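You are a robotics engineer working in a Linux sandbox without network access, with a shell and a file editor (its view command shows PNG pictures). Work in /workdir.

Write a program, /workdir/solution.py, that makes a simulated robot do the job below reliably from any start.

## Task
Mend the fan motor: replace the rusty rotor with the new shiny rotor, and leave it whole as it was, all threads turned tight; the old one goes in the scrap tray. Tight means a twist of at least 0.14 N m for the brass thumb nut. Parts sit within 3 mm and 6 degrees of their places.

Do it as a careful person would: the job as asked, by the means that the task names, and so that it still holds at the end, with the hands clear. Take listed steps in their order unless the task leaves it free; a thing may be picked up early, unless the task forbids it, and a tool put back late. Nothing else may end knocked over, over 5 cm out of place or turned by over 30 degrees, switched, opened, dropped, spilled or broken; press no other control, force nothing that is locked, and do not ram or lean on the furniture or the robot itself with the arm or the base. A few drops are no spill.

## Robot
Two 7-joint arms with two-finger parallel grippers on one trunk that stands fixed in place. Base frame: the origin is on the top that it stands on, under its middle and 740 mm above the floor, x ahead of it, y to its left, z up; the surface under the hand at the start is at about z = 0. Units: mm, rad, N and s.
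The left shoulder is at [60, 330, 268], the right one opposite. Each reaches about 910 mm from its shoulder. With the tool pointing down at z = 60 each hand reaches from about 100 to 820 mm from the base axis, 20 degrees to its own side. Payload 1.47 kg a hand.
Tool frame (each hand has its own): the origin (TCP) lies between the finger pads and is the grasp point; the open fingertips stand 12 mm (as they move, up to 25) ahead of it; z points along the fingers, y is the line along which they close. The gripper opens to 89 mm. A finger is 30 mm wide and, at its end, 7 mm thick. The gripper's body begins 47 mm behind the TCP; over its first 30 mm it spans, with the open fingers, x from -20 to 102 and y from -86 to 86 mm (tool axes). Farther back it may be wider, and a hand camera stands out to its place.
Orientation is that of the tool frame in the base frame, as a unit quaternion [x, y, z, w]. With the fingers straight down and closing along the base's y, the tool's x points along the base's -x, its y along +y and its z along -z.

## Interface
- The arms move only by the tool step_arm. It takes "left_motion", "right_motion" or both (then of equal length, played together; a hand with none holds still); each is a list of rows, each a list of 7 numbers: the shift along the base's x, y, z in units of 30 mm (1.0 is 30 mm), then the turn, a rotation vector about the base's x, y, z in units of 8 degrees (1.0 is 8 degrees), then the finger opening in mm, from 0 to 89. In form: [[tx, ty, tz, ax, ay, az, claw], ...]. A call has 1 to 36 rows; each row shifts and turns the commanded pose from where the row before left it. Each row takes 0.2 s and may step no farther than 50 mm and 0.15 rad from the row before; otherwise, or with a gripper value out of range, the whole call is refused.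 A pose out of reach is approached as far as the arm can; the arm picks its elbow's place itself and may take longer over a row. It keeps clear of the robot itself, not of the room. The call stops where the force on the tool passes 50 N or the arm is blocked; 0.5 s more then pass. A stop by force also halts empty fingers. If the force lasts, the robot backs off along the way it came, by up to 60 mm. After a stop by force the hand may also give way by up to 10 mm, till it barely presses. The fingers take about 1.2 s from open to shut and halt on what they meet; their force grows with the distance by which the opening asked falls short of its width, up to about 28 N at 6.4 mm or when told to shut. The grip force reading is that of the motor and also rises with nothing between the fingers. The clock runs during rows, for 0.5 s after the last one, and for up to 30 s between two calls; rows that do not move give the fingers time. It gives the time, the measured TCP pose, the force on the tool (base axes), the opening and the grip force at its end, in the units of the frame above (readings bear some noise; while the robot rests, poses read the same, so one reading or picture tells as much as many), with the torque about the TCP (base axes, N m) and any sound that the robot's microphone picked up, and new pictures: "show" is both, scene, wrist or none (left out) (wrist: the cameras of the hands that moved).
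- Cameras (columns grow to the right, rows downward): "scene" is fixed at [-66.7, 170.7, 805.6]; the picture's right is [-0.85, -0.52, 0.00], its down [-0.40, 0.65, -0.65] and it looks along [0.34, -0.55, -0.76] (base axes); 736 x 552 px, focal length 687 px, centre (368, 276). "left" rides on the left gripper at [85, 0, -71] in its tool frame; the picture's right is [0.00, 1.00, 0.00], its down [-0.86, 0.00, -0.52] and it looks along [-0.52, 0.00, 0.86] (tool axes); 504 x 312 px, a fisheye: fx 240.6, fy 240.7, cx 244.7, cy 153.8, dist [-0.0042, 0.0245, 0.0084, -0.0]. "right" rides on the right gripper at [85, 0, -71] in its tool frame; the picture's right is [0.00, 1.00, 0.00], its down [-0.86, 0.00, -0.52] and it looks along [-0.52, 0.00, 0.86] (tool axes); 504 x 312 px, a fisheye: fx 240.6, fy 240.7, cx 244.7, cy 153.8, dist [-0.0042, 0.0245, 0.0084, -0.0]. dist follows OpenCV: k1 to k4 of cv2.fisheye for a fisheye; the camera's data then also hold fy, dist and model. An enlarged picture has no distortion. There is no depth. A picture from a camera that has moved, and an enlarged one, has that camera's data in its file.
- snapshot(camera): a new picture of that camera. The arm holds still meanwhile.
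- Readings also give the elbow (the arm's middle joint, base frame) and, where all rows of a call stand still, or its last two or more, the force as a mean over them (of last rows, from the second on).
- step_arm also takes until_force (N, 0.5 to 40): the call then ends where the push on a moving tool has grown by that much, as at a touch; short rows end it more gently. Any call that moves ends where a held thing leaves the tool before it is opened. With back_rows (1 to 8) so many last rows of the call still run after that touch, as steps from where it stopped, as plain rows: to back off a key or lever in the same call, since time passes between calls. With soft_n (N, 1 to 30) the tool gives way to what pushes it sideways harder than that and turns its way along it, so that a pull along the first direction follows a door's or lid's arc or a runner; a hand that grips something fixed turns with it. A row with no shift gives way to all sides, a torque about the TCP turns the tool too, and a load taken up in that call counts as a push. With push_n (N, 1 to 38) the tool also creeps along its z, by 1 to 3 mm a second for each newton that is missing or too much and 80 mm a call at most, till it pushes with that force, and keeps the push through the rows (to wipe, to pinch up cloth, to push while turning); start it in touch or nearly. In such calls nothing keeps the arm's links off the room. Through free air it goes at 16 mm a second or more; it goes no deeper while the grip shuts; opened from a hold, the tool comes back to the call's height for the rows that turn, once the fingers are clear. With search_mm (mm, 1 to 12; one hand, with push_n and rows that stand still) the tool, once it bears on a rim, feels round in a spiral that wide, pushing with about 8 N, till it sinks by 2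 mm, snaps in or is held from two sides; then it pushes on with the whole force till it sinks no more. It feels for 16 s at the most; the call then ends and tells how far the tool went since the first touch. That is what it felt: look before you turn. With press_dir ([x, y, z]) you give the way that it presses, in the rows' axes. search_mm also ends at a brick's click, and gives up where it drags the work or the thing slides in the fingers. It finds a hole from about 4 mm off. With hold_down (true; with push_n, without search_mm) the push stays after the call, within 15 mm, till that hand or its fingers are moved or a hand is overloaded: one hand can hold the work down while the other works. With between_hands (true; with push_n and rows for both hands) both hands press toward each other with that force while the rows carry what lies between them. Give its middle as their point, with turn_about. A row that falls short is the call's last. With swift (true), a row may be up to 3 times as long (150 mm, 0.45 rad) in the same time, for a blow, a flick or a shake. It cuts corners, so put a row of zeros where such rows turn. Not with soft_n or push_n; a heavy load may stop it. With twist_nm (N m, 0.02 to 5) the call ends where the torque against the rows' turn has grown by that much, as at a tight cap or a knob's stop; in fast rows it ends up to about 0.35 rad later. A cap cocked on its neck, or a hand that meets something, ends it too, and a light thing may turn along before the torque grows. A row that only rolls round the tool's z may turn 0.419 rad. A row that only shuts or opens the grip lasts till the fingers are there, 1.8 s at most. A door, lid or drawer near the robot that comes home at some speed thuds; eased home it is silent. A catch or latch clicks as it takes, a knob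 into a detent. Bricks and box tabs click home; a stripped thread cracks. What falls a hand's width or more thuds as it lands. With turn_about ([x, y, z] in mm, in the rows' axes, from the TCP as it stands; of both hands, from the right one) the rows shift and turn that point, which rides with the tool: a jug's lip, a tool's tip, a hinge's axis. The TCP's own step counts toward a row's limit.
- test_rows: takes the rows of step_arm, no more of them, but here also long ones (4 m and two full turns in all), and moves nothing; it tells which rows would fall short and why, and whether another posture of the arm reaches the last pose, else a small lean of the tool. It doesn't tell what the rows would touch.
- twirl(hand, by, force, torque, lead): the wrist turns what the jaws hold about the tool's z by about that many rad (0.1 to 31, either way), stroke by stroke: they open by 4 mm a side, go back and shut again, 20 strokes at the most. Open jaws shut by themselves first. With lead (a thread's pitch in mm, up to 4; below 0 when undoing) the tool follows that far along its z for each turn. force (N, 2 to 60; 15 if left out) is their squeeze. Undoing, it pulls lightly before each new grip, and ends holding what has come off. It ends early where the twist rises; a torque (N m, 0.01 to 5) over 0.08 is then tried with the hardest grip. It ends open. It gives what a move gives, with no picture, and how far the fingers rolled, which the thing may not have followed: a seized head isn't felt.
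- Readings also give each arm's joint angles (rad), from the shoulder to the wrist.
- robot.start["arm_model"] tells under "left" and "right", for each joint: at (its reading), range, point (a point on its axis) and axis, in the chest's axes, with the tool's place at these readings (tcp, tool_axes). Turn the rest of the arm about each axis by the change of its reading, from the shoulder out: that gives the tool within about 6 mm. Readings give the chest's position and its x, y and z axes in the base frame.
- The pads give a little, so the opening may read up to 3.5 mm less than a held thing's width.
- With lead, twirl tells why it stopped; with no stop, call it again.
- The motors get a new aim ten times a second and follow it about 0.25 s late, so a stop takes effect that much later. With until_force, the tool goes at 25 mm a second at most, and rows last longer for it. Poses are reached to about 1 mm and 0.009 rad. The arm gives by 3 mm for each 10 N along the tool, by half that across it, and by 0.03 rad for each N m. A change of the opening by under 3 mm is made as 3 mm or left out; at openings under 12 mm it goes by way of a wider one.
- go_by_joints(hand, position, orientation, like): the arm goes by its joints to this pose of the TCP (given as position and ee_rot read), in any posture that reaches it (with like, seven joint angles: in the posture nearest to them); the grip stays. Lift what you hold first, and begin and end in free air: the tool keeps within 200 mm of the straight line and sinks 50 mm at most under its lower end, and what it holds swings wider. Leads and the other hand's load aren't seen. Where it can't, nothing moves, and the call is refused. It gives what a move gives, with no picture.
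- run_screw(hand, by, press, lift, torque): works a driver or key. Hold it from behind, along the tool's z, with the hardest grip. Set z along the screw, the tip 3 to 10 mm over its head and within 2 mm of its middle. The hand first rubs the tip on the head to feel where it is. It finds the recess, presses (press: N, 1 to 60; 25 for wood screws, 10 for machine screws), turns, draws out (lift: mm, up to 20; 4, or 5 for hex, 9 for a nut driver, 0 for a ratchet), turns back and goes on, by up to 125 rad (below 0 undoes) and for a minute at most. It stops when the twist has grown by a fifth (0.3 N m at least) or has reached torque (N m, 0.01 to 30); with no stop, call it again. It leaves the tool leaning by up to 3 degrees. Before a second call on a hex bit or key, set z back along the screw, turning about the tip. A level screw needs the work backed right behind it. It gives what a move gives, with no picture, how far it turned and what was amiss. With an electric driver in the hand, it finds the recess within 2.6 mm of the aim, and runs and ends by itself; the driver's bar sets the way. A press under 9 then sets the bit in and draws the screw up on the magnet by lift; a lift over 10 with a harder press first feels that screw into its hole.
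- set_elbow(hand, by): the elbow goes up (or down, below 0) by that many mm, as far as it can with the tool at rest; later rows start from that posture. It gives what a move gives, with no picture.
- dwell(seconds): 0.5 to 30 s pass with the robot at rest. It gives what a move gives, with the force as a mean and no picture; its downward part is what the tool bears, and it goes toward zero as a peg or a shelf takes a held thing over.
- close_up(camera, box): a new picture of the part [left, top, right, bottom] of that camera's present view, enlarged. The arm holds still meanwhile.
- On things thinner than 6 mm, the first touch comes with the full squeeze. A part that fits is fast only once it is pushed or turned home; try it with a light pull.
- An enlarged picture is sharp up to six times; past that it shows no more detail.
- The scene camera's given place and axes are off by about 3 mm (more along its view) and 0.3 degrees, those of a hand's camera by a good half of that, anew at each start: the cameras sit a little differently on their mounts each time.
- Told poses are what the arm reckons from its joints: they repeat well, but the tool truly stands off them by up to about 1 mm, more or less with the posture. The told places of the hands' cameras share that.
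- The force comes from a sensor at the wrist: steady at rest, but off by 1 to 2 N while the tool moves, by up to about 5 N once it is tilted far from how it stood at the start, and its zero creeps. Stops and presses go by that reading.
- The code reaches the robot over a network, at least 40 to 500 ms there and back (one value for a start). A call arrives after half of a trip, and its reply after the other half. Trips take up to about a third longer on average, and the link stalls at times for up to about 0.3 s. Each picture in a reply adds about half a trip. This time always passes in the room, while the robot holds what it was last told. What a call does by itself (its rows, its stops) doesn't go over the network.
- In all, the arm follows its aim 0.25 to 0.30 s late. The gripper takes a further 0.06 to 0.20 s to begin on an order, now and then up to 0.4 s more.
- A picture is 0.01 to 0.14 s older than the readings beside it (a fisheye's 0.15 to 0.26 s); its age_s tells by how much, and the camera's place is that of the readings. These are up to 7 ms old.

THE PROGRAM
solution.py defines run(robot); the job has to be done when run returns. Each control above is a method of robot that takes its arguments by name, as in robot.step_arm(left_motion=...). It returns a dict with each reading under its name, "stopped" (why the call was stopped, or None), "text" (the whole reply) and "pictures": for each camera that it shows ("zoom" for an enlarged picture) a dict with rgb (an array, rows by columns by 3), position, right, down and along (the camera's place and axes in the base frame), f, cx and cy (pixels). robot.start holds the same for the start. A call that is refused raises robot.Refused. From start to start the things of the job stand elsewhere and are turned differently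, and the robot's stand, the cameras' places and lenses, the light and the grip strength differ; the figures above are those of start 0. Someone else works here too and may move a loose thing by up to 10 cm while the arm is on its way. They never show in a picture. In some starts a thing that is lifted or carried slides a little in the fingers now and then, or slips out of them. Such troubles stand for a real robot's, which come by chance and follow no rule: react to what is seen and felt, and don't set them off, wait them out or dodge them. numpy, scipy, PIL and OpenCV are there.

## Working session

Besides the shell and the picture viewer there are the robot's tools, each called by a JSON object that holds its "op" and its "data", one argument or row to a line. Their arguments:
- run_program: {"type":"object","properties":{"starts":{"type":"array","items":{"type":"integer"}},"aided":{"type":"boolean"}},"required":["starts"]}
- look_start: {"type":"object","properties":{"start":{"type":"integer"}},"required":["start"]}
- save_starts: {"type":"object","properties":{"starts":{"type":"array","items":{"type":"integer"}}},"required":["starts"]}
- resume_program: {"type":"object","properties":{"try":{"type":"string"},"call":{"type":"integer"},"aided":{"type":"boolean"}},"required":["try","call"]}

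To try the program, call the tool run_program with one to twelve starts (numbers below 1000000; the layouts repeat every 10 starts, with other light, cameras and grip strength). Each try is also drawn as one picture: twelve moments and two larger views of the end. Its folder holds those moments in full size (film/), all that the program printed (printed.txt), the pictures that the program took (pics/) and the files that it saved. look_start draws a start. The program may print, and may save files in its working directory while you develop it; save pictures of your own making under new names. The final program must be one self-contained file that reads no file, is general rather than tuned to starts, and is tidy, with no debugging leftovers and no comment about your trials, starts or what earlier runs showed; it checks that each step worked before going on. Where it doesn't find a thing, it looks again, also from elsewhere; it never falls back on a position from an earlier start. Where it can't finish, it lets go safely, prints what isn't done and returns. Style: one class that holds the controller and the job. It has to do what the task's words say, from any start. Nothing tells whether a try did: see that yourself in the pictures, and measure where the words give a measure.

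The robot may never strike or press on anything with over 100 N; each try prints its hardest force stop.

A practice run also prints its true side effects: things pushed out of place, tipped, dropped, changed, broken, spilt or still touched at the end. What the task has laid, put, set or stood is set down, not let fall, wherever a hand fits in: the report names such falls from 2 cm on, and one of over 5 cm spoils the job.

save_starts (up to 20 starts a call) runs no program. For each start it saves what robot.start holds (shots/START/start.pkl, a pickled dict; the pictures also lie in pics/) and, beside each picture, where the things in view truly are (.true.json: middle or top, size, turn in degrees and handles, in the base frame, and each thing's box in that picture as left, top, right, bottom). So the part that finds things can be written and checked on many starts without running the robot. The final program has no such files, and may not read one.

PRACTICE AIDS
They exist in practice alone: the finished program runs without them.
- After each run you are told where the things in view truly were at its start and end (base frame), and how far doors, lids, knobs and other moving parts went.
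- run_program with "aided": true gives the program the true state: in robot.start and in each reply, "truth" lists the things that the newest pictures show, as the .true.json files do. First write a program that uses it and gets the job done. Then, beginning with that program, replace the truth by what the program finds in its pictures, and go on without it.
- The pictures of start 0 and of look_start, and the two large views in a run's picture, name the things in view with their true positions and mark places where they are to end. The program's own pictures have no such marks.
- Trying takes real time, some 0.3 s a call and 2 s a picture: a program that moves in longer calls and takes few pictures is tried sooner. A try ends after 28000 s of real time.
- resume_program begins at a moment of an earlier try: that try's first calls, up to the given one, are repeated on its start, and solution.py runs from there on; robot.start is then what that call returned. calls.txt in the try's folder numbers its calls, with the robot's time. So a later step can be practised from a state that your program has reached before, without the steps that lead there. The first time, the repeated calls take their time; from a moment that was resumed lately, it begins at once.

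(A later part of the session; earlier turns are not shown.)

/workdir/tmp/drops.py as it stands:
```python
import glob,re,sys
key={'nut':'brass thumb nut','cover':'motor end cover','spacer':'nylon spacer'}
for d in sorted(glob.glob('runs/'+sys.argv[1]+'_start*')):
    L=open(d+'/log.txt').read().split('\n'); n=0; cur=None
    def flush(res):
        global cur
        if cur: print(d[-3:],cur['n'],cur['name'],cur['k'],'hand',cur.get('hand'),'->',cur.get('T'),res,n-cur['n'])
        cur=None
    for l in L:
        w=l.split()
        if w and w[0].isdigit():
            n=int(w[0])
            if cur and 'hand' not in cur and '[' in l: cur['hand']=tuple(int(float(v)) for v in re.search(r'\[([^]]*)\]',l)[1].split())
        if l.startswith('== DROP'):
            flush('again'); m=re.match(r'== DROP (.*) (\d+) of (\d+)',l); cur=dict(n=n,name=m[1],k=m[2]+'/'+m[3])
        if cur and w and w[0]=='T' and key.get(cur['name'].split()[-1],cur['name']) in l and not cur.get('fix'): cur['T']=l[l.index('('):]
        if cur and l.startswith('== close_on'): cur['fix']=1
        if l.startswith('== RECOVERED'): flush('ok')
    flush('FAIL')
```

{"op": "run_program", "data": {
  "starts": [150,151,152,153,154,155,156,157,158,159,140,141],
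  "aided": true
}}

```text
start 150: the program ran to its end; ended at 286 s after 164 calls; force stops 0; side effects: none; picture: runs/042_start150/film.png
truly, at the start (base frame, mm): fan motor body middle [207.0, -288.0, 63.0], turned -92.0 degrees; shiny rotor middle [272.0, -86.0, 75.0], turned -88.0 degrees; motor end cover middle [207.0, -288.0, 111.0], turned -92.0 degrees; brass thumb nut middle [209.0, -241.0, 122.0], turned -92.0 degrees; brass thumb nut middle [206.0, -336.0, 122.0], turned -92.0 degrees; rusty rotor middle [207.0, -288.0, 103.0], turned -92.0 degrees; scrap tray top [231.0, -563.0, 4.0], turned -109.0 degrees; blue work t-shirt middle [464.0, 145.0, 43.0], its own corners (two of the hem, then the upper outer ends) [[587.0, 86.0, 2.0], [471.0, 148.0, 1.0], [486.0, 278.0, 1.0], [481.0, 35.0, 1.0]], the middle of its top edge [345.0, 170.0, 4.0], 14% lying open; fan motor leaflet middle [473.0, -287.0, 133.0], turned -84.0 degrees; motor parts rest middle [215.0, -34.0, 15.0], turned -88.0 degrees; scrap tray middle [231.0, -563.0, 16.0], turned -109.0 degrees
truly, at the end (base frame, mm): fan motor body middle [208.0, -288.0, 63.0], turned -92.0 degrees; shiny rotor middle [272.0, -86.0, 75.0], turned -88.0 degrees; motor end cover middle [208.0, -288.0, 111.0], turned -92.0 degrees; brass thumb nut middle [322.0, -741.0, 8.0], turned 99.0 degrees; brass thumb nut middle [206.0, -336.0, 122.0], turned -92.0 degrees; rusty rotor middle [208.0, -288.0, 103.0], turned -92.0 degrees; scrap tray top [231.0, -564.0, 4.0], turned -109.0 degrees; motor parts rest middle [215.0, -34.0, 15.0], turned -88.0 degrees; fan motor leaflet middle [473.0, -287.0, 133.0], turned -84.0 degrees; blue work t-shirt middle [464.0, 145.0,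 43.0], its own corners (two of the hem, then the upper outer ends) [[587.0, 86.0, 2.0], [471.0, 148.0, 1.0], [486.0, 278.0, 1.0], [481.0, 35.0, 1.0]], the middle of its top edge [345.0, 170.0, 4.0], 14% lying open
Stopped: the first nut is not to be seen. Not done: take off the first nut, take off the second nut, take off the cover, take off the spacer, scrap the rusty rotor, fit the shiny rotor, fit the spacer, fit the cover, screw on the second nut, screw on the first nut
calls 164 t 285.7 real 513

start 151: the program ran to its end; ended at 797 s after 496 calls; force stops 0; side effects: none; picture: runs/042_start151/film.png
truly, at the start (base frame, mm): fan motor body middle [189.0, -61.0, 63.0], turned -91.0 degrees; shiny rotor middle [203.0, 101.0, 75.0], turned -85.0 degrees; motor end cover middle [189.0, -61.0, 111.0], turned -91.0 degrees; brass thumb nut middle [191.0, -13.0, 122.0], turned -91.0 degrees; brass thumb nut middle [188.0, -109.0, 122.0], turned -91.0 degrees; rusty rotor middle [189.0, -61.0, 103.0], turned -91.0 degrees; scrap tray top [250.0, -376.0, 4.0], turned -84.0 degrees; fan motor leaflet middle [422.0, -18.0, 133.0], turned -80.0 degrees; scrap tray middle [250.0, -376.0, 16.0], turned -84.0 degrees
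truly, at the end (base frame, mm): fan motor body middle [189.0, -61.0, 63.0], turned -92.0 degrees; shiny rotor middle [203.0, 101.0, 75.0], turned -85.0 degrees; motor end cover middle [189.0, -61.0, 111.0], turned -92.0 degrees; brass thumb nut middle [418.0, -480.0, 8.0], turned -94.0 degrees; brass thumb nut middle [201.0, -358.0, 12.0], turned -149.0 degrees; rusty rotor middle [189.0, -61.0, 103.0], turned -92.0 degrees; scrap tray top [250.0, -376.0, 4.0], turned -84.0 degrees; scrap tray middle [250.0, -376.0, 16.0], turned -84.0 degrees; blue work t-shirt middle [436.0, 358.0, 43.0], its own corners (two of the hem, then the upper outer ends) [[560.0, 302.0, 2.0], [442.0, 360.0, 1.0], [454.0, 491.0, 1.0], [456.0, 247.0, 1.0]], the middle of its top edge [316.0, 379.0, 4.0], 14% lying open; fan motor leaflet middle [422.0, -18.0, 133.0], turned -80.0 degrees
Stopped: the second nut cannot be picked up. Not done: take off the second nut, take off the cover, take off the spacer, scrap the rusty rotor, fit the shiny rotor, fit the spacer, fit the cover, screw on the second nut, screw on the first nut
calls 496 t 797.0 real 1210

start 152: the program ran to its end; ended at 680 s after 358 calls; force stops 0; side effects: none; picture: runs/042_start152/film.png
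truly, at the start (base frame, mm): fan motor body middle [261.0, -281.0, 63.0], turned -86.0 degrees; shiny rotor middle [268.0, -54.0, 75.0], turned -76.0 degrees; motor end cover middle [261.0, -281.0, 111.0], turned -86.0 degrees; brass thumb nut middle [258.0, -234.0, 122.0], turned -86.0 degrees; brass thumb nut middle [265.0, -329.0, 122.0], turned -86.0 degrees; rusty rotor middle [261.0, -281.0, 103.0], turned -86.0 degrees; scrap tray top [269.0, -518.0, 4.0], turned -81.0 degrees; fan motor leaflet middle [465.0, -229.0, 133.0], turned -82.0 degrees; blue work t-shirt middle [457.0, 137.0, 43.0], its own corners (two of the hem, then the upper outer ends) [[582.0, 83.0, 2.0], [463.0, 140.0, 1.0], [474.0, 271.0, 1.0], [478.0, 27.0, 1.0]], the middle of its top edge [338.0, 157.0, 4.0], 14% lying open; scrap tray middle [269.0, -518.0, 16.0], turned -81.0 degrees; motor parts rest middle [201.0, -15.0, 15.0], turned -76.0 degrees
truly, at the end (base frame, mm): fan motor body middle [261.0, -281.0, 63.0], turned -86.0 degrees; shiny rotor middle [268.0, -54.0, 75.0], turned -76.0 degrees; motor end cover middle [261.0, -281.0, 111.0], turned -85.0 degrees; brass thumb nut middle [151.0, -610.0, 8.0], turned 114.0 degrees; brass thumb nut middle [371.0, -276.0, 8.0], turned -172.0 degrees; rusty rotor middle [261.0, -281.0, 103.0], turned -86.0 degrees; scrap tray top [269.0, -518.0, 4.0], turned -81.0 degrees; fan motor leaflet middle [478.0, -229.0, 133.0], turned -81.0 degrees; scrap tray middle [269.0, -518.0, 16.0], turned -81.0 degrees; motor parts rest middle [201.0, -15.0, 15.0], turned -76.0 degrees; blue work t-shirt middle [457.0, 137.0, 43.0], its own corners (two of the hem, then the upper outer ends) [[582.0, 83.0, 2.0], [463.0, 140.0, 1.0], [474.0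, 271.0, 1.0], [478.0, 27.0, 1.0]], the middle of its top edge [338.0, 157.0, 4.0], 14% lying open
Stopped: the second nut cannot be picked up. Not done: take off the second nut, take off the cover, take off the spacer, scrap the rusty rotor, fit the shiny rotor, fit the spacer, fit the cover, screw on the second nut, screw on the first nut
calls 358 t 680.1 real 1048

start 153: the program ran to its end; ended at 427 s after 248 calls; force stops 0; side effects: none; picture: runs/042_start153/film.png
truly, at the start (base frame, mm): fan motor body middle [185.0, -146.0, 63.0], turned -70.0 degrees; shiny rotor middle [251.0, 100.0, 75.0], turned -87.0 degrees; motor end cover middle [185.0, -146.0, 111.0], turned -70.0 degrees; brass thumb nut middle [168.0, -101.0, 122.0], turned -70.0 degrees; brass thumb nut middle [201.0, -191.0, 122.0], turned -70.0 degrees; rusty rotor middle [185.0, -146.0, 103.0], turned -70.0 degrees; scrap tray top [192.0, -399.0, 4.0], turned -89.0 degrees; fan motor leaflet middle [430.0, -140.0, 133.0], turned -96.0 degrees
truly, at the end (base frame, mm): fan motor body middle [184.0, -146.0, 63.0], turned -70.0 degrees; shiny rotor middle [251.0, 101.0, 75.0], turned -87.0 degrees; nylon spacer middle [185.0, -146.0, 103.0], turned -70.0 degrees; motor end cover middle [159.0, -267.0, 42.0], turned 79.0 degrees; brass thumb nut middle [240.0, -20.0, 8.0], turned -47.0 degrees; brass thumb nut middle [151.0, 71.0, 18.0], turned -121.0 degrees; rusty rotor middle [185.0, -146.0, 103.0], turned -70.0 degrees; scrap tray top [192.0, -401.0, 4.0], turned -89.0 degrees; blue work t-shirt middle [481.0, 287.0, 43.0], its own corners (two of the hem, then the upper outer ends) [[596.0, 214.0, 2.0], [487.0, 289.0, 1.0], [518.0, 417.0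, 1.0], [485.0, 175.0, 1.0]], the middle of its top edge [366.0, 325.0, 4.0], 14% lying open; motor parts rest middle [192.0, 152.0, 15.0], turned -87.0 degrees; fan motor leaflet middle [430.0, -140.0, 133.0], turned -96.0 degrees
Stopped: the cover is not to be seen. Not done: take off the cover, take off the spacer, scrap the rusty rotor, fit the shiny rotor, fit the spacer, fit the cover, screw on the second nut, screw on the first nut
calls 248 t 427.0 real 769

start 154: the program ran to its end; ended at 504 s after 317 calls; force stops 0; side effects: none; picture: runs/042_start154/film.png
truly, at the start (base frame, mm): fan motor body middle [219.0, 93.0, 63.0], turned -84.0 degrees; shiny rotor middle [286.0, 328.0, 75.0], turned -94.0 degrees; motor end cover middle [219.0, 93.0, 111.0], turned -84.0 degrees; brass thumb nut middle [214.0, 141.0, 122.0], turned -84.0 degrees; brass thumb nut middle [225.0, 45.0, 122.0], turned -84.0 degrees; rusty rotor middle [219.0, 93.0, 103.0], turned -84.0 degrees; scrap tray top [186.0, -169.0, 4.0], turned -93.0 degrees; fan motor leaflet middle [451.0, 85.0, 133.0], turned -94.0 degrees; motor parts rest middle [235.0, 387.0, 15.0], turned -94.0 degrees; blue work t-shirt middle [518.0, 467.0, 43.0], its own corners (two of the hem, then the upper outer ends) [[629.0, 387.0, 2.0], [525.0, 468.0, 1.0], [562.0, 594.0, 1.0], [516.0, 355.0, 1.0]], the middle of its top edge [405.0, 511.0, 4.0], 14% lying open; scrap tray middle [186.0, -169.0, 16.0], turned -93.0 degrees
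truly, at the end (base frame, mm): fan motor body middle [219.0, 93.0, 63.0], turned -83.0 degrees; shiny rotor middle [286.0, 329.0, 75.0], turned -95.0 degrees; motor end cover middle [219.0, 93.0, 111.0], turned -83.0 degrees; brass thumb nut middle [199.0, 660.0, 8.0], turned -120.0 degrees; brass thumb nut middle [151.0, 287.0, 12.0], turned -84.0 degrees; rusty rotor middle [219.0, 93.0, 103.0], turned -83.0 degrees; scrap tray top [186.0, -169.0, 4.0], turned -93.0 degrees; motor parts rest middle [237.0, 389.0, 15.0], turned -96.0 degrees; fan motor leaflet middle [451.0, 85.0, 133.0], turned -94.0 degrees
Stopped: the second nut cannot be picked up. Not done: take off the second nut, take off the cover, take off the spacer, scrap the rusty rotor, fit the shiny rotor, fit the spacer, fit the cover, screw on the second nut, screw on the first nut
calls 316 t 504.0 real 868

start 155: the program ran to its end; ended at 856 s after 602 calls; force stops 0; side effects: fm bell was dropped, not set down; fm rotor was dropped, not set down; fm rotor old was dropped, not set down; picture: runs/042_start155/film.png
truly, at the start (base frame, mm): fan motor body middle [210.0, -261.0, 63.0], turned -92.0 degrees; shiny rotor middle [257.0, -70.0, 75.0], turned -70.0 degrees; motor end cover middle [210.0, -261.0, 111.0], turned -92.0 degrees; brass thumb nut middle [212.0, -213.0, 122.0], turned -92.0 degrees; brass thumb nut middle [209.0, -309.0, 122.0], turned -92.0 degrees; rusty rotor middle [210.0, -261.0, 103.0], turned -92.0 degrees; scrap tray top [253.0, -564.0, 4.0], turned -86.0 degrees; scrap tray middle [253.0, -564.0, 16.0], turned -86.0 degrees; fan motor leaflet middle [485.0, -229.0, 133.0], turned -87.0 degrees; blue work t-shirt middle [443.0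, 166.0, 43.0], its own corners (two of the hem, then the upper outer ends) [[568.0, 113.0, 2.0], [449.0, 169.0, 1.0], [458.0, 300.0, 1.0], [466.0, 56.0, 1.0]], the middle of its top edge [323.0, 185.0, 4.0], 14% lying open; motor parts rest middle [186.0, -37.0, 15.0], turned -70.0 degrees
truly, at the end (base frame, mm): fan motor body middle [210.0, -261.0, 63.0], turned -92.0 degrees; shiny rotor middle [404.0, -339.0, 22.0], turned 10.0 degrees; nylon spacer middle [170.0, 19.0, 18.0], turned -87.0 degrees; motor end cover middle [150.0, -70.0, 31.0], turned -71.0 degrees; brass thumb nut middle [290.0, 71.0, 8.0], turned -172.0 degrees; brass thumb nut middle [370.0, -561.0, 8.0], turned 167.0 degrees; rusty rotor middle [253.0, -568.0, 26.0], turned 5.0 degrees; scrap tray top [252.0, -567.0, 4.0], turned -85.0 degrees; scrap tray middle [252.0, -567.0, 16.0], turned -85.0 degrees; blue work t-shirt middle [443.0, 166.0, 43.0], its own corners (two of the hem, then the upper outer ends) [[568.0, 113.0, 2.0], [449.0, 169.0, 1.0], [458.0, 300.0, 1.0], [466.0, 56.0, 1.0]], the middle of its top edge [323.0, 185.0, 4.0], 14% lying open
Stopped: the shiny rotor is not to be seen. Not done: fit the shiny rotor, fit the spacer, fit the cover, screw on the second nut, screw on the first nut
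calls 602 t 856.4 real 1449

start 156: the program ran to its end; ended at 498 s after 283 calls; force stops 0; side effects: fm nut on the floor; picture: runs/042_start156/film.png
truly, at the start (base frame, mm): fan motor body middle [252.0, -264.0, 63.0], turned -78.0 degrees; shiny rotor middle [240.0, -85.0, 75.0], turned -90.0 degrees; motor end cover middle [252.0, -264.0, 111.0], turned -78.0 degrees; brass thumb nut middle [242.0, -217.0, 122.0], turned -78.0 degrees; brass thumb nut middle [262.0, -311.0, 122.0], turned -78.0 degrees; rusty rotor middle [252.0, -264.0, 103.0], turned -78.0 degrees; scrap tray top [281.0, -554.0, 4.0], turned -91.0 degrees; blue work t-shirt middle [462.0, 152.0, 43.0], its own corners (two of the hem, then the upper outer ends) [[586.0, 96.0, 2.0], [468.0, 155.0, 1.0], [480.0, 285.0, 1.0], [482.0, 42.0, 1.0]], the middle of its top edge [343.0, 174.0, 4.0], 14% lying open; scrap tray middle [281.0, -554.0, 16.0], turned -91.0 degrees; fan motor leaflet middle [456.0, -293.0, 133.0], turned -88.0 degrees; motor parts rest middle [185.0, -30.0, 15.0], turned -90.0 degrees
truly, at the end (base frame, mm): fan motor body middle [251.0, -264.0, 63.0], turned -78.0 degrees; shiny rotor middle [240.0, -85.0, 75.0], turned -90.0 degrees; motor end cover middle [252.0, -264.0, 111.0], turned -79.0 degrees; brass thumb nut middle [322.0, -10.0, 8.0], turned -159.0 degrees; brass thumb nut middle [-814.0, -961.0, -729.0], turned -112.0 degrees; rusty rotor middle [251.0, -264.0, 103.0], turned -78.0 degrees; scrap tray top [281.0, -554.0, 4.0], turned -91.0 degrees; scrap tray middle [281.0, -554.0, 16.0], turned -91.0 degrees; blue work t-shirt middle [462.0, 152.0, 43.0], its own corners (two of the hem, then the upper outer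 ends) [[586.0, 96.0, 2.0], [468.0, 155.0, 1.0], [480.0, 285.0, 1.0], [482.0, 42.0, 1.0]], the middle of its top edge [343.0, 174.0, 4.0], 14% lying open
Stopped: the second nut is not to be seen. Not done: take off the second nut, take off the cover, take off the spacer, scrap the rusty rotor, fit the shiny rotor, fit the spacer, fit the cover, screw on the second nut, screw on the first nut
calls 283 t 498.1 real 838

start 157: the program ran to its end; ended at 1077 s after 626 calls; force stops 0; side effects: none; picture: runs/042_start157/film.png
truly, at the start (base frame, mm): fan motor body middle [205.0, -322.0, 63.0], turned -78.0 degrees; shiny rotor middle [229.0, -110.0, 75.0], turned -87.0 degrees; motor end cover middle [205.0, -322.0, 111.0], turned -78.0 degrees; brass thumb nut middle [194.0, -275.0, 122.0], turned -78.0 degrees; brass thumb nut middle [215.0, -368.0, 122.0], turned -78.0 degrees; rusty rotor middle [205.0, -322.0, 103.0], turned -78.0 degrees; scrap tray top [202.0, -551.0, 4.0], turned -66.0 degrees; blue work t-shirt middle [473.0, 119.0, 43.0], its own corners (two of the hem, then the upper outer ends) [[592.0, 53.0, 2.0], [479.0, 121.0, 1.0], [501.0, 250.0, 1.0], [484.0, 7.0, 1.0]], the middle of its top edge [355.0, 150.0, 4.0], 14% lying open; scrap tray middle [202.0, -551.0, 16.0], turned -66.0 degrees; fan motor leaflet middle [470.0, -298.0, 133.0], turned -73.0 degrees
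truly, at the end (base frame, mm): fan motor body middle [206.0, -317.0, 63.0], turned -77.0 degrees; shiny rotor middle [230.0, -110.0, 75.0], turned -83.0 degrees; nylon spacer middle [50.0, -55.0, 8.0], turned -25.0 degrees; motor end cover middle [131.0, -79.0, 31.0], turned -126.0 degrees; brass thumb nut middle [304.0, 11.0, 8.0], turned -105.0 degrees; brass thumb nut middle [280.0, 90.0, 8.0], turned 89.0 degrees; rusty rotor middle [400.0, -646.0, 22.0], turned -61.0 degrees; scrap tray top [202.0, -551.0, 4.0], turned -66.0 degrees; fan motor leaflet middle [470.0, -298.0, 133.0], turned -73.0 degrees; scrap tray middle [202.0, -551.0, 16.0], turned -66.0 degrees; motor parts rest middle [172.0, -57.0, 15.0], turned -87.0 degrees; blue work t-shirt middle [473.0, 119.0, 43.0], its own corners (two of the hem, then the upper outer ends) [[592.0, 53.0, 2.0], [479.0, 121.0, 1.0], [501.0, 250.0, 1.0], [484.0, 7.0, 1.0]], the middle of its top edge [355.0, 150.0, 4.0], 14% lying open
Stopped: the spacer cannot be picked up. Not done: take off the spacer, scrap the rusty rotor, fit the shiny rotor, fit the spacer, fit the cover, screw on the second nut, screw on the first nut
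calls 626 t 1077.0 real 1618

start 158: the program ran to its end; ended at 873 s after 508 calls; force stops 1, the hardest at 50 N; side effects: none; picture: runs/042_start158/film.png
truly, at the start (base frame, mm): fan motor body middle [232.0, -304.0, 63.0], turned -104.0 degrees; shiny rotor middle [263.0, -70.0, 75.0], turned -77.0 degrees; motor end cover middle [232.0, -304.0, 111.0], turned -104.0 degrees; brass thumb nut middle [243.0, -257.0, 122.0], turned -104.0 degrees; brass thumb nut middle [220.0, -350.0, 122.0], turned -104.0 degrees; rusty rotor middle [232.0, -304.0, 103.0], turned -104.0 degrees; scrap tray top [231.0, -517.0, 4.0], turned -87.0 degrees; blue work t-shirt middle [458.0, 138.0, 43.0], its own corners (two of the hem, then the upper outer ends) [[583.0, 84.0, 2.0], [464.0, 141.0, 1.0], [475.0, 272.0, 1.0], [480.0, 28.0, 1.0]], the middle of its top edge [338.0, 158.0, 4.0], 14% lying open; fan motor leaflet middle [470.0, -291.0, 133.0], turned -81.0 degrees; motor parts rest middle [197.0, -28.0, 15.0], turned -77.0 degrees; scrap tray middle [231.0, -517.0, 16.0], turned -87.0 degrees
truly, at the end (base frame, mm): fan motor body middle [232.0, -304.0, 63.0], turned -104.0 degrees; shiny rotor middle [263.0, -70.0, 75.0], turned -77.0 degrees; motor end cover middle [232.0, -304.0, 111.0], turned -104.0 degrees; brass thumb nut middle [351.0, -596.0, 8.0], turned 10.0 degrees; brass thumb nut middle [192.0, -591.0, 12.0], turned 36.0 degrees; rusty rotor middle [232.0, -304.0, 103.0], turned -104.0 degrees; scrap tray top [228.0, -525.0, 4.0], turned -86.0 degrees; scrap tray middle [228.0, -525.0, 16.0], turned -86.0 degrees; fan motor leaflet middle [470.0, -291.0, 133.0], turned -81.0 degrees; blue work t-shirt middle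 [458.0, 138.0, 43.0], its own corners (two of the hem, then the upper outer ends) [[583.0, 84.0, 2.0], [464.0, 141.0, 1.0], [475.0, 272.0, 1.0], [480.0, 28.0, 1.0]], the middle of its top edge [338.0, 158.0, 4.0], 14% lying open
Stopped: the second nut cannot be picked up. Not done: take off the second nut, take off the cover, take off the spacer, scrap the rusty rotor, fit the shiny rotor, fit the spacer, fit the cover, screw on the second nut, screw on the first nut
calls 508 t 872.5 real 1271

start 159: the program ran to its end; ended at 192 s after 130 calls; force stops 0; side effects: none; picture: runs/042_start159/film.png
truly, at the start (base frame, mm): fan motor body middle [226.0, 43.0, 63.0], turned -112.0 degrees; shiny rotor middle [277.0, 247.0, 75.0], turned -92.0 degrees; motor end cover middle [226.0, 43.0, 111.0], turned -112.0 degrees; brass thumb nut middle [245.0, 88.0, 122.0], turned -112.0 degrees; brass thumb nut middle [208.0, -1.0, 122.0], turned -112.0 degrees; rusty rotor middle [226.0, 43.0, 103.0], turned -112.0 degrees; scrap tray top [169.0, -186.0, 4.0], turned -90.0 degrees; fan motor leaflet middle [459.0, 43.0, 133.0], turned -99.0 degrees; motor parts rest middle [224.0, 305.0, 15.0], turned -92.0 degrees
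truly, at the end (base frame, mm): fan motor body middle [226.0, 43.0, 63.0], turned -113.0 degrees; shiny rotor middle [277.0, 247.0, 75.0], turned -92.0 degrees; motor end cover middle [226.0, 43.0, 111.0], turned -113.0 degrees; brass thumb nut middle [279.0, 508.0, 8.0], turned 87.0 degrees; brass thumb nut middle [208.0, -1.0, 122.0], turned -112.0 degrees; rusty rotor middle [226.0, 43.0, 103.0], turned -113.0 degrees; scrap tray top [169.0, -186.0, 4.0], turned -90.0 degrees; blue work t-shirt middle [516.0, 434.0, 43.0], its own corners (two of the hem, then the upper outer ends) [[626.0, 354.0, 2.0], [522.0, 435.0, 1.0], [560.0, 561.0, 1.0], [513.0, 322.0, 1.0]], the middle of its top edge [403.0, 479.0, 4.0], 14% lying open; motor parts rest middle [224.0, 305.0, 15.0], turned -92.0 degrees
Stopped: the first nut cannot be picked up. Not done: take off the first nut, take off the second nut, take off the cover, take off the spacer, scrap the rusty rotor, fit the shiny rotor, fit the spacer, fit the cover, screw on the second nut, screw on the first nut
calls 126 t 191.8 real 394

start 140: the program ran to its end; ended at 252 s after 169 calls; force stops 0; side effects: none; picture: runs/042_start140/film.png
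truly, at the start (base frame, mm): fan motor body middle [207.0, -288.0, 63.0], turned -92.0 degrees; shiny rotor middle [272.0, -86.0, 75.0], turned -88.0 degrees; motor end cover middle [207.0, -288.0, 111.0], turned -92.0 degrees; brass thumb nut middle [209.0, -241.0, 122.0], turned -92.0 degrees; brass thumb nut middle [206.0, -336.0, 122.0], turned -92.0 degrees; rusty rotor middle [207.0, -288.0, 103.0], turned -92.0 degrees; scrap tray top [231.0, -563.0, 4.0], turned -109.0 degrees; scrap tray middle [231.0, -563.0, 16.0], turned -109.0 degrees; motor parts rest middle [215.0, -34.0, 15.0], turned -88.0 degrees; fan motor leaflet middle [473.0, -287.0, 133.0], turned -84.0 degrees; blue work t-shirt middle [464.0, 145.0, 43.0], its own corners (two of the hem, then the upper outer ends) [[587.0, 86.0, 2.0], [471.0, 148.0, 1.0], [486.0, 278.0, 1.0], [481.0, 35.0, 1.0]], the middle of its top edge [345.0, 170.0, 4.0], 14% lying open
truly, at the end (base frame, mm): fan motor body middle [208.0, -288.0, 63.0], turned -93.0 degrees; shiny rotor middle [272.0, -86.0, 75.0], turned -88.0 degrees; motor end cover middle [208.0, -288.0, 111.0], turned -93.0 degrees; brass thumb nut middle [188.0, -704.0, 11.0], turned -69.0 degrees; brass thumb nut middle [206.0, -336.0, 122.0], turned -92.0 degrees; rusty rotor middle [208.0, -288.0, 103.0], turned -93.0 degrees; scrap tray top [231.0, -563.0, 4.0], turned -109.0 degrees; motor parts rest middle [215.0, -34.0, 15.0], turned -88.0 degrees; blue work t-shirt middle [464.0, 145.0, 43.0], its own corners (two of the hem, then the upper outer ends) [[587.0, 86.0, 2.0], [471.0, 148.0, 1.0], [486.0, 278.0, 1.0], [481.0, 35.0, 1.0]], the middle of its top edge [345.0, 170.0, 4.0], 14% lying open; fan motor leaflet middle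 [473.0, -287.0, 133.0], turned -84.0 degrees
Stopped: the first nut is not to be seen. Not done: take off the first nut, take off the second nut, take off the cover, take off the spacer, scrap the rusty rotor, fit the shiny rotor, fit the spacer, fit the cover, screw on the second nut, screw on the first nut
calls 169 t 252.3 real 472

start 141: the program ran to its end; ended at 454 s after 222 calls; force stops 0; side effects: none; picture: runs/042_start141/film.png
truly, at the start (base frame, mm): fan motor body middle [189.0, -61.0, 63.0], turned -91.0 degrees; shiny rotor middle [203.0, 101.0, 75.0], turned -85.0 degrees; motor end cover middle [189.0, -61.0, 111.0], turned -91.0 degrees; brass thumb nut middle [191.0, -13.0, 122.0], turned -91.0 degrees; brass thumb nut middle [188.0, -109.0, 122.0], turned -91.0 degrees; rusty rotor middle [189.0, -61.0, 103.0], turned -91.0 degrees; scrap tray top [250.0, -376.0, 4.0], turned -84.0 degrees; fan motor leaflet middle [422.0, -18.0, 133.0], turned -80.0 degrees; scrap tray middle [250.0, -376.0, 16.0], turned -84.0 degrees
truly, at the end (base frame, mm): fan motor body middle [189.0, -61.0, 63.0], turned -91.0 degrees; shiny rotor middle [203.0, 101.0, 75.0], turned -85.0 degrees; motor end cover middle [189.0, -61.0, 111.0], turned -91.0 degrees; brass thumb nut middle [204.0, -531.0, 8.0], turned 122.0 degrees; brass thumb nut middle [188.0, -109.0, 123.0], turned -91.0 degrees; rusty rotor middle [189.0, -61.0, 103.0], turned -91.0 degrees; scrap tray top [250.0, -376.0, 4.0], turned -84.0 degrees; motor parts rest middle [143.0, 151.0, 15.0], turned -85.0 degrees; fan motor leaflet middle [423.0, -18.0, 133.0], turned -80.0 degrees; blue work t-shirt middle [436.0, 358.0, 43.0], its own corners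 (two of the hem, then the upper outer ends) [[560.0, 302.0, 2.0], [442.0, 360.0, 1.0], [454.0, 491.0, 1.0], [456.0, 247.0, 1.0]], the middle of its top edge [316.0, 379.0, 4.0], 14% lying open
Stopped: the first nut is not to be seen. Not done: take off the first nut, take off the second nut, take off the cover, take off the spacer, scrap the rusty rotor, fit the shiny rotor, fit the spacer, fit the cover, screw on the second nut, screw on the first nut
calls 222 t 453.4 real 753
```

```bash
cd /workdir; python tmp/drops.py 042
```

```text
140 58 first nut 3/5 hand (215, -32, 279) -> (245,-23,18,-53,180) (206,-336,122,-92,0) FAIL 111
141 61 first nut 2/6 hand (273, -168, 279) -> (92,-202,11,-19,90) (188,-109,123,-91,0) FAIL 161
150 63 first nut 2/5 hand (265, -387, 279) -> (284,-454,10,23,47) (206,-336,122,-92,0) FAIL 101
151 61 first nut 1/6 hand (247, -129, 280) -> (236,-107,20,-13,0) (188,-109,122,-91,0) ok 85
151 177 second nut 3/5 hand (286, -292, 279) -> (418,-480,8,-94,0) (204,-357,12,-150,180) FAIL 319
152 97 second nut 3/4 hand (233, -172, 280) -> (151,-610,8,114,0) (358,-240,10,-28,47) FAIL 261
153 64 first nut 4/6 hand (192, 151, 279) -> (188,114,18,-48,0) (201,-191,122,-70,0) ok 81
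153 195 cover 1/5 hand (246, -239, 279) -> (159,-267,42,79,45) FAIL 53
154 63 first nut 4/7 hand (260, 387, 279) -> (230,402,18,169,180) (225,46,122,-84,0) ok 94
154 188 second nut 2/4 hand (288, 352, 280) -> (199,660,8,-120,0) (155,284,13,-98,140) FAIL 128
155 63 first nut 2/4 hand (290, 70, 279) -> (276,54,8,-151,0) (209,-309,122,-92,0) ok 65
155 175 cover 5/6 hand (186, -36, 280) -> (192,-30,31,-45,0) ok 27
155 232 rusty rotor 4/7 hand (246, -520, 280) -> (223,-360,22,172,90) ok 112
155 358 shiny rotor 3/5 hand (210, -260, 279) -> (404,-339,22,10,90) FAIL 244
156 60 first nut 3/5 hand (185, -30, 279) -> (167,-44,18,-21,180) (261,-311,122,-78,0) ok 126
156 216 second nut 2/7 hand (218, -149, 279) -> (322,-10,8,-159,0) (-814,-961,-729,-112,90) FAIL 67
157 58 first nut 1/5 hand (180, -143, 279) -> (214,-208,8,112,180) (215,-368,122,-77,0) ok 112
157 198 second nut 5/7 hand (170, -56, 280) -> (304,11,8,-105,180) (198,-127,18,130,180) ok 141
157 371 spacer 2/6 hand (182, -145, 279) -> (50,-55,8,-25,90) FAIL 255
158 63 first nut 2/4 hand (296, -428, 279) -> (351,-284,8,5,180) (220,-350,122,-104,0) ok 166
158 258 second nut 2/7 hand (220, -527, 279) -> (351,-596,8,10,180) (193,-585,12,36,0) FAIL 250
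159 67 first nut 4/4 hand (287, 360, 279) -> (279,508,8,87,180) (208,-1,122,-112,0) FAIL 59
```

```bash
cd /workdir && python tmp/rs.py 042_start140 58 170; python tmp/rs.py 042_start141 61 225; python tmp/rs.py 042_start150 63 170;  python tmp/rs.py 042_start159 63 170
```

```text
58:DROP Tthum(245,-23,18,-53,180) 
60:recover 
62:locate 65:stray-[237 -23 10]0.29 71:stray-[236 -24 10]0.28 77:stray+[244 -22 10]1.00 t180 y59 sgrip([250 -19 37] yaw28/tilt0 32) 84:stray+[244 -22 10]0.97 t180 y59 Tthum(245,-24,18,-53,180) close+ 
87:lay_down 66 Tthum(245,-24,42,-53,180) touch@26 Tthum(192,-699,13,-67,114) Tthum(189,-705,11,-69,90) Tthum(188,-704,11,-69,90) 
102:locate 105:stray-[195 -719 0]0.15 115:stray-[198 -718 0]0.17 135:stray-[202 -723 0]0.10 156:stray-[162 -264 10]0.43 165:stray-[254 -119 10]0.27

61:DROP Tthum(267,-262,11,161,89) Tthum(112,-209,11,-19,90) 
63:recover Tthum(92,-202,11,-19,90) 
65:locate 68:stray-[252 -147 0]0.12 74:stray-[251 -147 0]0.11 86:stray+[90 -205 0]0.96 t90 y256 x sgrip([93 -202 31] yaw45/tilt25 32) touch@106 touch@105 close- 
96:make_room 
96:locate 99:stray+[90 -205 0]0.92 t90 y256 x sgrip([98 -202 30] yaw-163/tilt45 32) Tthum(92,-203,11,-18,90) close+ 
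108:lay_down 45.00 Tthum(92,-203,36,-18,90) touch@29 Tthum(261,-182,11,-73,89) Tthum(261,-182,11,-73,90) 
120:locate 123:stray+[257 -183 0]0.95 t90 y197 sgrip([259 -189 27] yaw-73/tilt0 32) Tthum(258,-184,11,-73,91) close+ 
131:lay_down 0.00 Tthum(258,-183,36,-73,91) touch@27 Tthum(440,-481,11,68,90) 
144:locate 147:stray+[442 -481 0]0.97 t90 y-22 sgrip([448 -483 27] yaw-21/tilt0 32) close+ 
154:lay_down 66 Tthum(440,-481,35,68,90) touch@25 Tthum(210,-530,10,120,24) Tthum(204,-531,8,122,0) 
166:locate 169:stray-[188 -551 0]-1.00 177:stray-[188 -551 0]-1.00 197:stray-[183 -551 0]-1.00 218:stray-[221 83 10]0.23 221:stray-[183 63 10]0.27

63:DROP Tthum(284,-454,10,23,47) 
65:recover 
67:locate 70:stray-[251 -375 0]0.30 78:stray-[247 -375 0]0.31 84:stray+[282 -451 0]1.00 t48 y101 sgrip([281 -445 27] yaw101/tilt0 32) Tthum(283,-454,10,24,49) close+ 
92:lay_down 48.00 Tthum(283,-454,35,24,49) xx touch@28 Tthum(321,-741,10,101,1) Tthum(322,-741,8,99,0) 
106:locate 109:stray-[298 -761 0]-1.00 119:stray-[298 -761 0]-1.00 139:stray-[298 -761 0]-1.00
ugrip([160 610 28] yaw70/tilt0 32) 
67:DROP Tthum(279,508,8,87,180) 
69:recover 
71:locate 74:stray-[301 350 10]0.22 80:stray-[301 351 10]0.22 86:stray+[279 507 0]0.90 t180 y38 
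86:locate 89:stray+[279 507 0]0.90 t180 y39 
89:locate 92:stray+[279 507 0]0.90 t180 y39 
92:locate 95:stray+[279 507 0]0.91 t180 y39 
95:locate 98:stray+[279 507 0]0.91 t180 y39 
98:locate 101:stray+[279 507 0]0.90 t180 y39 
101:locate 104:stray+[279 507 0]0.90 t180 y39 
104:locate 107:stray+[279 507 0]0.91 t180 y39 
107:locate 110:stray+[279 507 0]0.91 t180 y39 
110:locate 113:stray+[279 509 0]0.90 t0 y39 
113:locate 116:stray+[278 507 0]0.90 t180 y39 
116:locate 119:stray+[279 507 0]0.89 t180 y39 
119:locate 122:stray+[279 508 0]0.90 t180 y39 
122:locate 125:stray+[279 507 0]0.89 t180 y39
```

```bash
cd /workdir && python tmp/rs.py 042_start151 177 500 | cut -c1-330; python tmp/rs.py 042_start152 97 360| cut -c1-330; python tmp/rs.py 042_start154 188 320| cut -c1-330
```

```text
177:DROP Tthum(204,-357,12,-150,180) 
179:recover 
181:locate 184:stray-[287 -282 4]0.20 192:stray-[307 -290 4]0.19 198:stray+[205 -356 4]0.99 t0 y-10 xxxxxxx sgrip([205 -360 35] yaw-100/tilt25 32) 212:stray-[200 -362 4]-1.00 
214:make_room 
214:locate 217:stray+[205 -356 4]0.99 t0 y-10 xxxxxxx sgrip([210 -357 35] yaw-10/tilt25 32) 230:stray+[204 -356 4]0.84 t180 y-10 touch@52 close- 
234:make_room 
234:locate 237:stray+[205 -356 4]0.99 t0 y-10 xxxxxxxx sgrip([208 -353 35] yaw49/tilt25 32) 252:stray+[204 -356 4]0.84 t180 y-10 touch@55 Tthum(203,-357,12,-150,180) Ttray(252,-376,16,-85,0) close- 
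256:make_room 
256:locate 259:stray+[205 -356 4]0.99 t0 y-11 xxxxxxx sgrip([206 -359 35] yaw109/tilt25 32) 273:stray+[204 -355 4]0.99 t0 y-10 touch@61 close- 
277:make_room 
277:locate 280:stray+[204 -356 4]0.99 t180 y-10 xx sgrip([206 -354 35] yaw-130/tilt25 32) 289:stray+[203 -357 4]0.92 t0 y-11 touch@57 Tthum(202,-358,12,-149,180) Ttray(251,-376,16,-85,0) close- 
293:make_room 
293:locate 296:stray+[203 -357 4]0.99 t0 y-11 xxxx sgrip([201 -365 34] yaw79/tilt45 32) 307:stray+[202 -356 4]1.00 t0 y-11 touch@60 close- 
311:make_room 
311:locate 314:stray+[204 -356 4]0.99 t0 y-11 xxx sgrip([207 -359 35] yaw-40/tilt25 32) 324:stray-[198 -362 4]-1.00 
326:make_room 
326:locate 329:stray+[204 -357 4]0.98 t0 y-11 xxxxxxxxxx sgrip([205 -349 34] yaw-100/tilt45 32) 346:stray+[201 -357 4]1.00 t0 y-11 touch@59 close- 
350:make_room 
350:locate 353:stray+[202 -356 4]0.98 t0 y-11 xxxx sgrip([204 -360 35] yaw-71/tilt25 32) 364:stray-[197 -362 4]-1.00 
366:make_room 
366:locate 369:stray+[203 -356 4]0.96 t0 y-11 xxxxxxxx sgrip([206 -364 34] yaw109/tilt45 32) 384:stray+[202 -356 4]1.00 t0 y-11 touch@60 close- 
388:make_room 
388:locate 391:stray+[203 -356 4]1.00 t0 y-10 xxxxxxxx sgrip([207 -355 35] yaw19/tilt25 32) 406:stray+[202 -357 4]0.85 t180 y-11 touch@52 Tthum(201,-358,12,-149,180) close- 
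410:make_room 
410:locate 413:stray+[202 -356 4]1.00 t180 y-11 xxxxxxxxxxx sgrip([207 -350 34] yaw-130/tilt45 32) 431:stray+[201 -358 4]1.00 t0 y-11 touch@57 Ttray(250,-376,16,-84,0) close- 
435:make_room 
435:locate 438:stray+[202 -357 4]0.99 t0 y-11 xxxxxxxxxxxxxxxxxxxxxxxxxxx 
465:locate 468:stray+[202 -357 4]0.99 t0 y-11 xxxxxxxxxxxxxxxxxxxxxxxxxxx

97:DROP Tthum(357,-240,10,-23,50) Tthum(358,-240,10,-28,47) 
99:recover 
101:locate 104:stray-[249 -194 0]0.16 110:stray-[250 -194 0]0.17 116:stray+[358 -241 0]0.99 t48 y297 sgrip([354 -234 30] yaw-62/tilt45 32) touch@48 close- 
125:make_room 
125:locate 128:stray+[358 -241 0]0.99 t48 y296 sgrip([356 -238 31] yaw116/tilt25 32) touch@45 Tmoto(470,-230,133,-82,0) close- 
137:make_room 
137:locate 140:stray+[357 -241 0]1.00 t48 y296 sgrip([356 -239 31] yaw-63/tilt25 32) touch@42 Tmoto(471,-230,133,-82,0) Tthum(357,-240,10,-25,49) close+ 
148:lay_down 66 Tthum(357,-241,31,-63,59) touch@76 Tthum(361,-296,9,-171,11) 
150:recover Tthum(363,-294,8,-172,0) 
153:locate 156:stray-[373 -248 0]0.17 162:stray-[372 -248 0]0.16 168:stray+[361 -294 0]0.96 t0 y7 sgrip([358 -302 30] yaw66/tilt45 32) touch@88 175:stray+[361 -294 0]1.00 t0 y7 touch@83 close- 
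179:make_room 
179:locate 182:stray+[361 -294 0]0.95 t0 y7 sgrip([358 -300 27] yaw-113/tilt0 32) 189:stray+[361 -293 0]0.97 t0 y7 touch@72 close- 
193:make_room 
193:locate 196:stray+[361 -294 0]0.96 t0 y7 sgrip([360 -297 31] yaw-113/tilt25 32) touch@79 203:stray-[356 -299 0]-1.00 
205:make_room 
205:locate 208:stray+[361 -294 0]0.96 t0 y7 sgrip([360 -296 31] yaw66/tilt25 32) 215:stray+[361 -294 0]0.85 t0 y7 touch@78 close- 
219:make_room 
219:locate 222:stray+[361 -294 0]0.95 t0 y7 sgrip([354 -295 27] yaw6/tilt0 32) 228:stray+[361 -294 0]0.99 t0 y7 touch@56 Tmoto(472,-230,133,-82,0) close- 
232:make_room 
232:locate 235:stray+[361 -294 0]0.95 t0 y7 sgrip([355 -291 27] yaw-23/tilt0 32) 242:stray+[361 -293 0]0.97 t0 y7 touch@37 Tmoto(475,-229,133,-82,0) Tthum(365,-290,7,-172,0) Tmoto(475,-229,133,-81,0) Tthum(371,-276,7,-172,0) close- Tthum(371,-276,8,-172,0) 
248:make_room 
248:locate 251:stray+[370 -276 0]0.93 t0 y7 sgrip([368 -280 31] yaw-113/tilt25 32) 258:stray-[364 -282 0]-1.00 
260:make_room 
260:locate 263:stray+[370 -276 0]0.94 t0 y10 sgrip([367 -284 30] yaw69/tilt45 32) touch@88 270:stray+[370 -276 0]0.99 t0 y10 touch@88 close- 
274:make_room 
274:locate 277:stray+[370 -276 0]0.93 t0 y10 sgrip([368 -279 31] yaw69/tilt25 32) 284:stray+[370 -277 0]0.84 t0 y10 touch@49 close- 
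288:make_room 
288:locate 291:stray+[370 -276 0]0.94 t0 y10 sgrip([368 -283 27] yaw-110/tilt0 32) 298:stray+[370 -276 0]0.98 t0 y10 touch@46 Tmoto(476,-229,133,-81,0) close- 
302:make_room 
302:locate 305:stray+[370 -276 0]0.93 t0 y10 sgrip([373 -270 27] yaw-110/tilt0 32) 312:stray+[371 -276 0]0.98 t0 y10 touch@58 close- 
316:make_room 
316:locate 319:stray+[370 -276 0]0.94 t0 y10 sgrip([363 -278 27] yaw9/tilt0 32) 325:stray+[370 -276 0]0.98 t0 y10 touch@68 close- 
329:make_room 
329:locate 332:stray+[370 -276 0]0.93 t0 y10 sgrip([364 -274 27] yaw-20/tilt0 32) 339:stray+[370 -276 0]0.98 t0 y10 touch@58 Tmoto(477,-229,133,-81,0) close- 
343:make_room 
343:locate 346:stray+[370 -276 0]0.94 t0 y10 sgrip([369 -269 27] yaw99/tilt0 32) 353:stray+[370 -276 0]0.94 t0 y10 touch@47 Tmoto(478,-229,133,-81,0) close- 
357:make_room

188:DROP Tthum(152,284,13,-89,134) Tthum(155,284,13,-98,140) 
190:recover 
192:locate 195:stray-[266 352 10]0.22 201:stray-[266 352 10]0.22 207:stray+[155 285 0]0.82 t48 y-4 xxxx sgrip([159 283 31] yaw-34/tilt25 32) touch@38 Tthum(155,285,13,-98,140) touch@44 Tthum(151,287,12,-85,145) Tthum(151,287,12,-84,145) close- 
222:make_room 
222:locate 225:stray+[152 288 0]0.88 t48 y25 xxxxx 
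230:locate 233:stray+[152 287 0]0.89 t48 y26 xxxxx 
238:locate 241:stray+[151 288 0]0.90 t48 y26 xxxx 
245:locate 248:stray+[151 288 0]0.89 t48 y26 xxxx 
252:locate 255:stray+[151 288 0]0.89 t48 y26 xxxx 
259:locate 262:stray+[151 288 0]0.90 t48 y26 xxxx 
266:locate 269:stray+[151 288 0]0.90 t48 y26 xxxx 
273:locate 276:stray+[151 288 0]0.90 t48 y26 xxxx 
280:locate 283:stray+[151 288 0]0.89 t48 y26 xxxx 
287:locate 290:stray+[151 288 0]0.90 t48 y26 xxxx 
294:locate 297:stray+[151 288 0]0.89 t48 y26 xxxx 
301:locate 304:stray+[151 288 0]0.91 t48 y26 xxxx 
308:locate 311:stray+[151 288 0]0.90 t48 y26 xxxx
```

```bash
cd /workdir && python tmp/rs.py 042_start155 358 602 | cut -c1-400; python tmp/rs.py 042_start157 371 630| cut -c1-300; python tmp/rs.py 042_start158 258 510| cut -c1-300
```

```text
358:DROP Troto(404,-339,22,8,90) Troto(404,-339,22,10,90) 
360:recover 
369:locate 374:stray-[189 -281 10]-1.00 381:stray-[189 -281 10]-1.00 388:stray-[225 -300 10]0.51 392:stray-[231 -300 10]0.51 396:stray-[237 -179 10]0.40 403:stray+[216 -257 91]0.73 t90 y51 sgrip([212 -263 126] yaw50/tilt0 59) close- 
414:make_room 
414:locate sight+ 
417:locate 420:stray-[216 -257 91]0.67 426:stray-[216 -257 91]0.64 432:stray-[226 -299 10]0.53 435:stray-[224 -307 10]0.51 438:stray-[138 -339 0]0.35 444:stray-[216 -258 91]0.65 447:stray-[219 -261 91]0.65 450:stray-[217 -292 91]0.48 456:stray-[253 -287 10]0.51 459:stray-[251 -280 10]0.54 462:stray-[257 -239 10]0.44 468:stray-[260 -276 0]0.46 471:stray-[269 -273 0]0.46 474:stray-[271 -265 10]0.44 

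371:DROP Tspac(50,-55,8,-25,90) 
373:recover 
375:locate 378:stray-[189 -144 10]0.43 384:stray-[161 -164 10]0.44 390:stray-[29 -79 0]-1.00 393:stray-[45 -97 0]-1.00 396:stray-[251 -292 10]0.53 402:stray-[191 -333 91]0.65 405:stray+[198 -310 91]0.70 t90 y161 sgrip([204 -312 118] yaw-19/tilt0 28) touch@123 close+ 
413:lay_down 66 Tmoto(206,-317,63,-77,0) xxxxx touch@40 Troto(411,-639,34,-46,66) Troto(407,-642,31,-50,72) Troto(400,-646,22,-61,90) 
430:locate 433:stray-[389 -633 0]0.55 441:stray-[389 -633 0]0.54 447:stray-[402 -654 0]0.57 450:stray-[426 -635 0]0.48 453:stray-[390 -631 0]0.54 459:stray+[222 -315 91]0.70 t90 y90 sgrip([229 -315 118] yaw0/tilt0 28) touch@124 close- 
469:make_room 
469:locate 472:stray-[222 -310 91]0.66 478:stray-[214 -329 91]0.65 484:stray-[247 -403 0]0.40 487:stray+[244 -306 10]0.68 t90 y94 sgrip([250 -302 37] yaw33/tilt0 28) touch@123 touch@123 close- 
496:make_room 
496:locate 499:stray+[244 -307 10]0.77 t90 y97 sgrip([251 -307 37] yaw7/tilt0 28) touch@115 touch@115 close- 
507:make_room 
507:locate 510:stray-[244 -307 10]0.65 516:stray-[244 -307 10]0.66 522:stray-[245 -306 10]0.66 525:stray-[246 -316 10]0.58 528:stray-[209 -388 10]0.45 534:stray+[222 -315 91]0.72 t90 y90 sgrip([228 -311 118] yaw30/tilt0 28) touch@123 close- 
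545:make_room 
545:locate 548:stray-[217 -330 91]0.63 554:stray-[222 -309 91]0.66 560:stray-[247 -317 10]0.51 563:stray-[246 -404 0]0.41 566:stray+[244 -306 10]0.69 t90 y94 sgrip([249 -303 41] yaw33/tilt25 28) touch@120 touch@120 close- 
575:make_room 
575:locate 578:stray+[244 -307 10]0.69 t90 y97 sgrip([250 -307 41] yaw7/tilt25 28) touch@118 touch@119 close- 
586:make_room 
586:locate 589:stray+[244 -307 10]0.69 t90 y97 sgrip([250 -310 37] yaw-23/tilt0 28) touch@123 touch@123 close- 
598:make_room 
598:locate 601:stray+[244 -307 10]0.70 t90 y97 sgrip([243 -296 41] yaw-83/tilt45 28) touch@127 touch@127 close- 
610:make_room 
610:locate 613:stray+[244 -307 10]0.69 t90 y97 
613:locate 616:stray+[244 -307 10]0.70 t90 y97 
616:locate 619:stray+[244 -307 10]0.70 t90 y97 
619:locate 622:stray+[244 -307 10]0.68 t90 y97 
622:locate 625:stray+[244 -307 10]0.81 t90 y97

258:DROP Tthum(193,-585,12,36,0) 
260:recover 
262:locate 265:stray-[214 -534 4]0.03 273:stray-[214 -530 4]0.04 279:stray+[192 -584 4]0.97 t0 y-63 sgrip([199 -584 31] yaw-2/tilt0 32) 286:stray+[192 -584 4]0.95 t0 y-62 touch@55 close- 
290:make_room 
290:locate sight+ 
293:locate 296:stray+[193 -584 4]0.97 t0 y-62 sgrip([200 -584 31] yaw177/tilt0 32) 303:stray+[193 -584 4]0.95 t0 y-62 touch@56 close- 
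307:make_room 
307:locate sight+ 
310:locate 313:stray+[192 -584 4]0.98 t0 y-62 sgrip([192 -577 31] yaw-92/tilt0 32) 320:stray-[187 -589 4]-1.00 
322:make_room 
322:locate sight+ 
325:locate 328:stray+[193 -584 4]0.97 t0 y-62 sgrip([187 -580 31] yaw-32/tilt0 32) 335:stray+[192 -584 4]0.98 t0 y-62 touch@56 close- 
339:make_room 
339:locate sight+ 
342:locate 345:stray+[193 -584 4]0.97 t0 y-62 sgrip([190 -584 35] yaw-2/tilt25 32) 352:stray+[193 -584 4]0.98 t0 y-62 touch@48 Tthum(193,-587,12,36,0) Ttray(230,-521,16,-86,0) Tthum(193,-591,12,37,0) Ttray(229,-524,16,-86,0) close- 
358:make_room 
358:locate sight+ 
361:locate 364:stray+[193 -590 4]0.97 t0 y-62 sgrip([192 -597 31] yaw-92/tilt0 32) 371:stray-[187 -595 4]-1.00 
373:make_room 
373:locate sight+ 
376:locate 379:stray+[192 -590 4]0.96 t0 y-63 sgrip([192 -583 31] yaw87/tilt0 32) 386:stray+[193 -590 4]0.97 t0 y-63 touch@56 close- 
390:make_room 
390:locate sight+ 
393:locate 396:stray+[193 -590 4]0.97 t0 y-63 sgrip([191 -593 35] yaw-122/tilt25 32) 403:stray-[187 -595 4]-1.00 
405:make_room 
405:locate sight+ 
408:locate 411:stray+[192 -590 4]0.96 t0 y-63 sgrip([190 -592 35] yaw57/tilt25 32) 418:stray+[193 -590 4]0.98 t0 y-63 touch@59 Tthum(192,-591,12,36,0) Ttray(228,-525,16,-86,0) close- 
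422:make_room 
422:locate sight+ 
425:locate 428:stray+[191 -590 4]0.97 t0 y-63 x sgrip([188 -584 31] yaw-62/tilt0 32) 435:stray-[185 -595 4]-1.00 
437:make_room 
437:locate sight+ 
440:locate 443:stray+[191 -590 4]0.94 t0 y-63 sgrip([195 -597 31] yaw-63/tilt0 32) 449:stray-[186 -596 4]-1.00 
451:make_room 
451:locate 455:stray+[351 -595 0]0.91 t180 y-42 
455:locate 458:stray+[191 -590 4]0.97 t0 y-63 x sgrip([195 -584 31] yaw-123/tilt0 32) 466:stray-[186 -595 4]-1.00 
468:make_room 
468:locate 471:stray+[350 -595 0]0.91 t180 y-42 
471:locate 474:stray+[191 -590 4]0.96 t0 y-63 x sgrip([185 -593 31] yaw26/tilt0 32) 482:stray+[191 -590 4]0.96 t0 y-63 touch@56 close- 
486:make_room 
486:locate 489:stray+[350 -596 0]0.90 t180 y-42 
489:locate 492:stray+[191 -590 4]0.98 t0 y-63 x sgrip([195 -584 31] yaw56/tilt0 32) 500:stray+[191 -590 4]0.97 t0 y-63 touch@56 close- 
504:make_room 
504:locate 507:stray+[351 -595 0]0.92 t180 y-43
```

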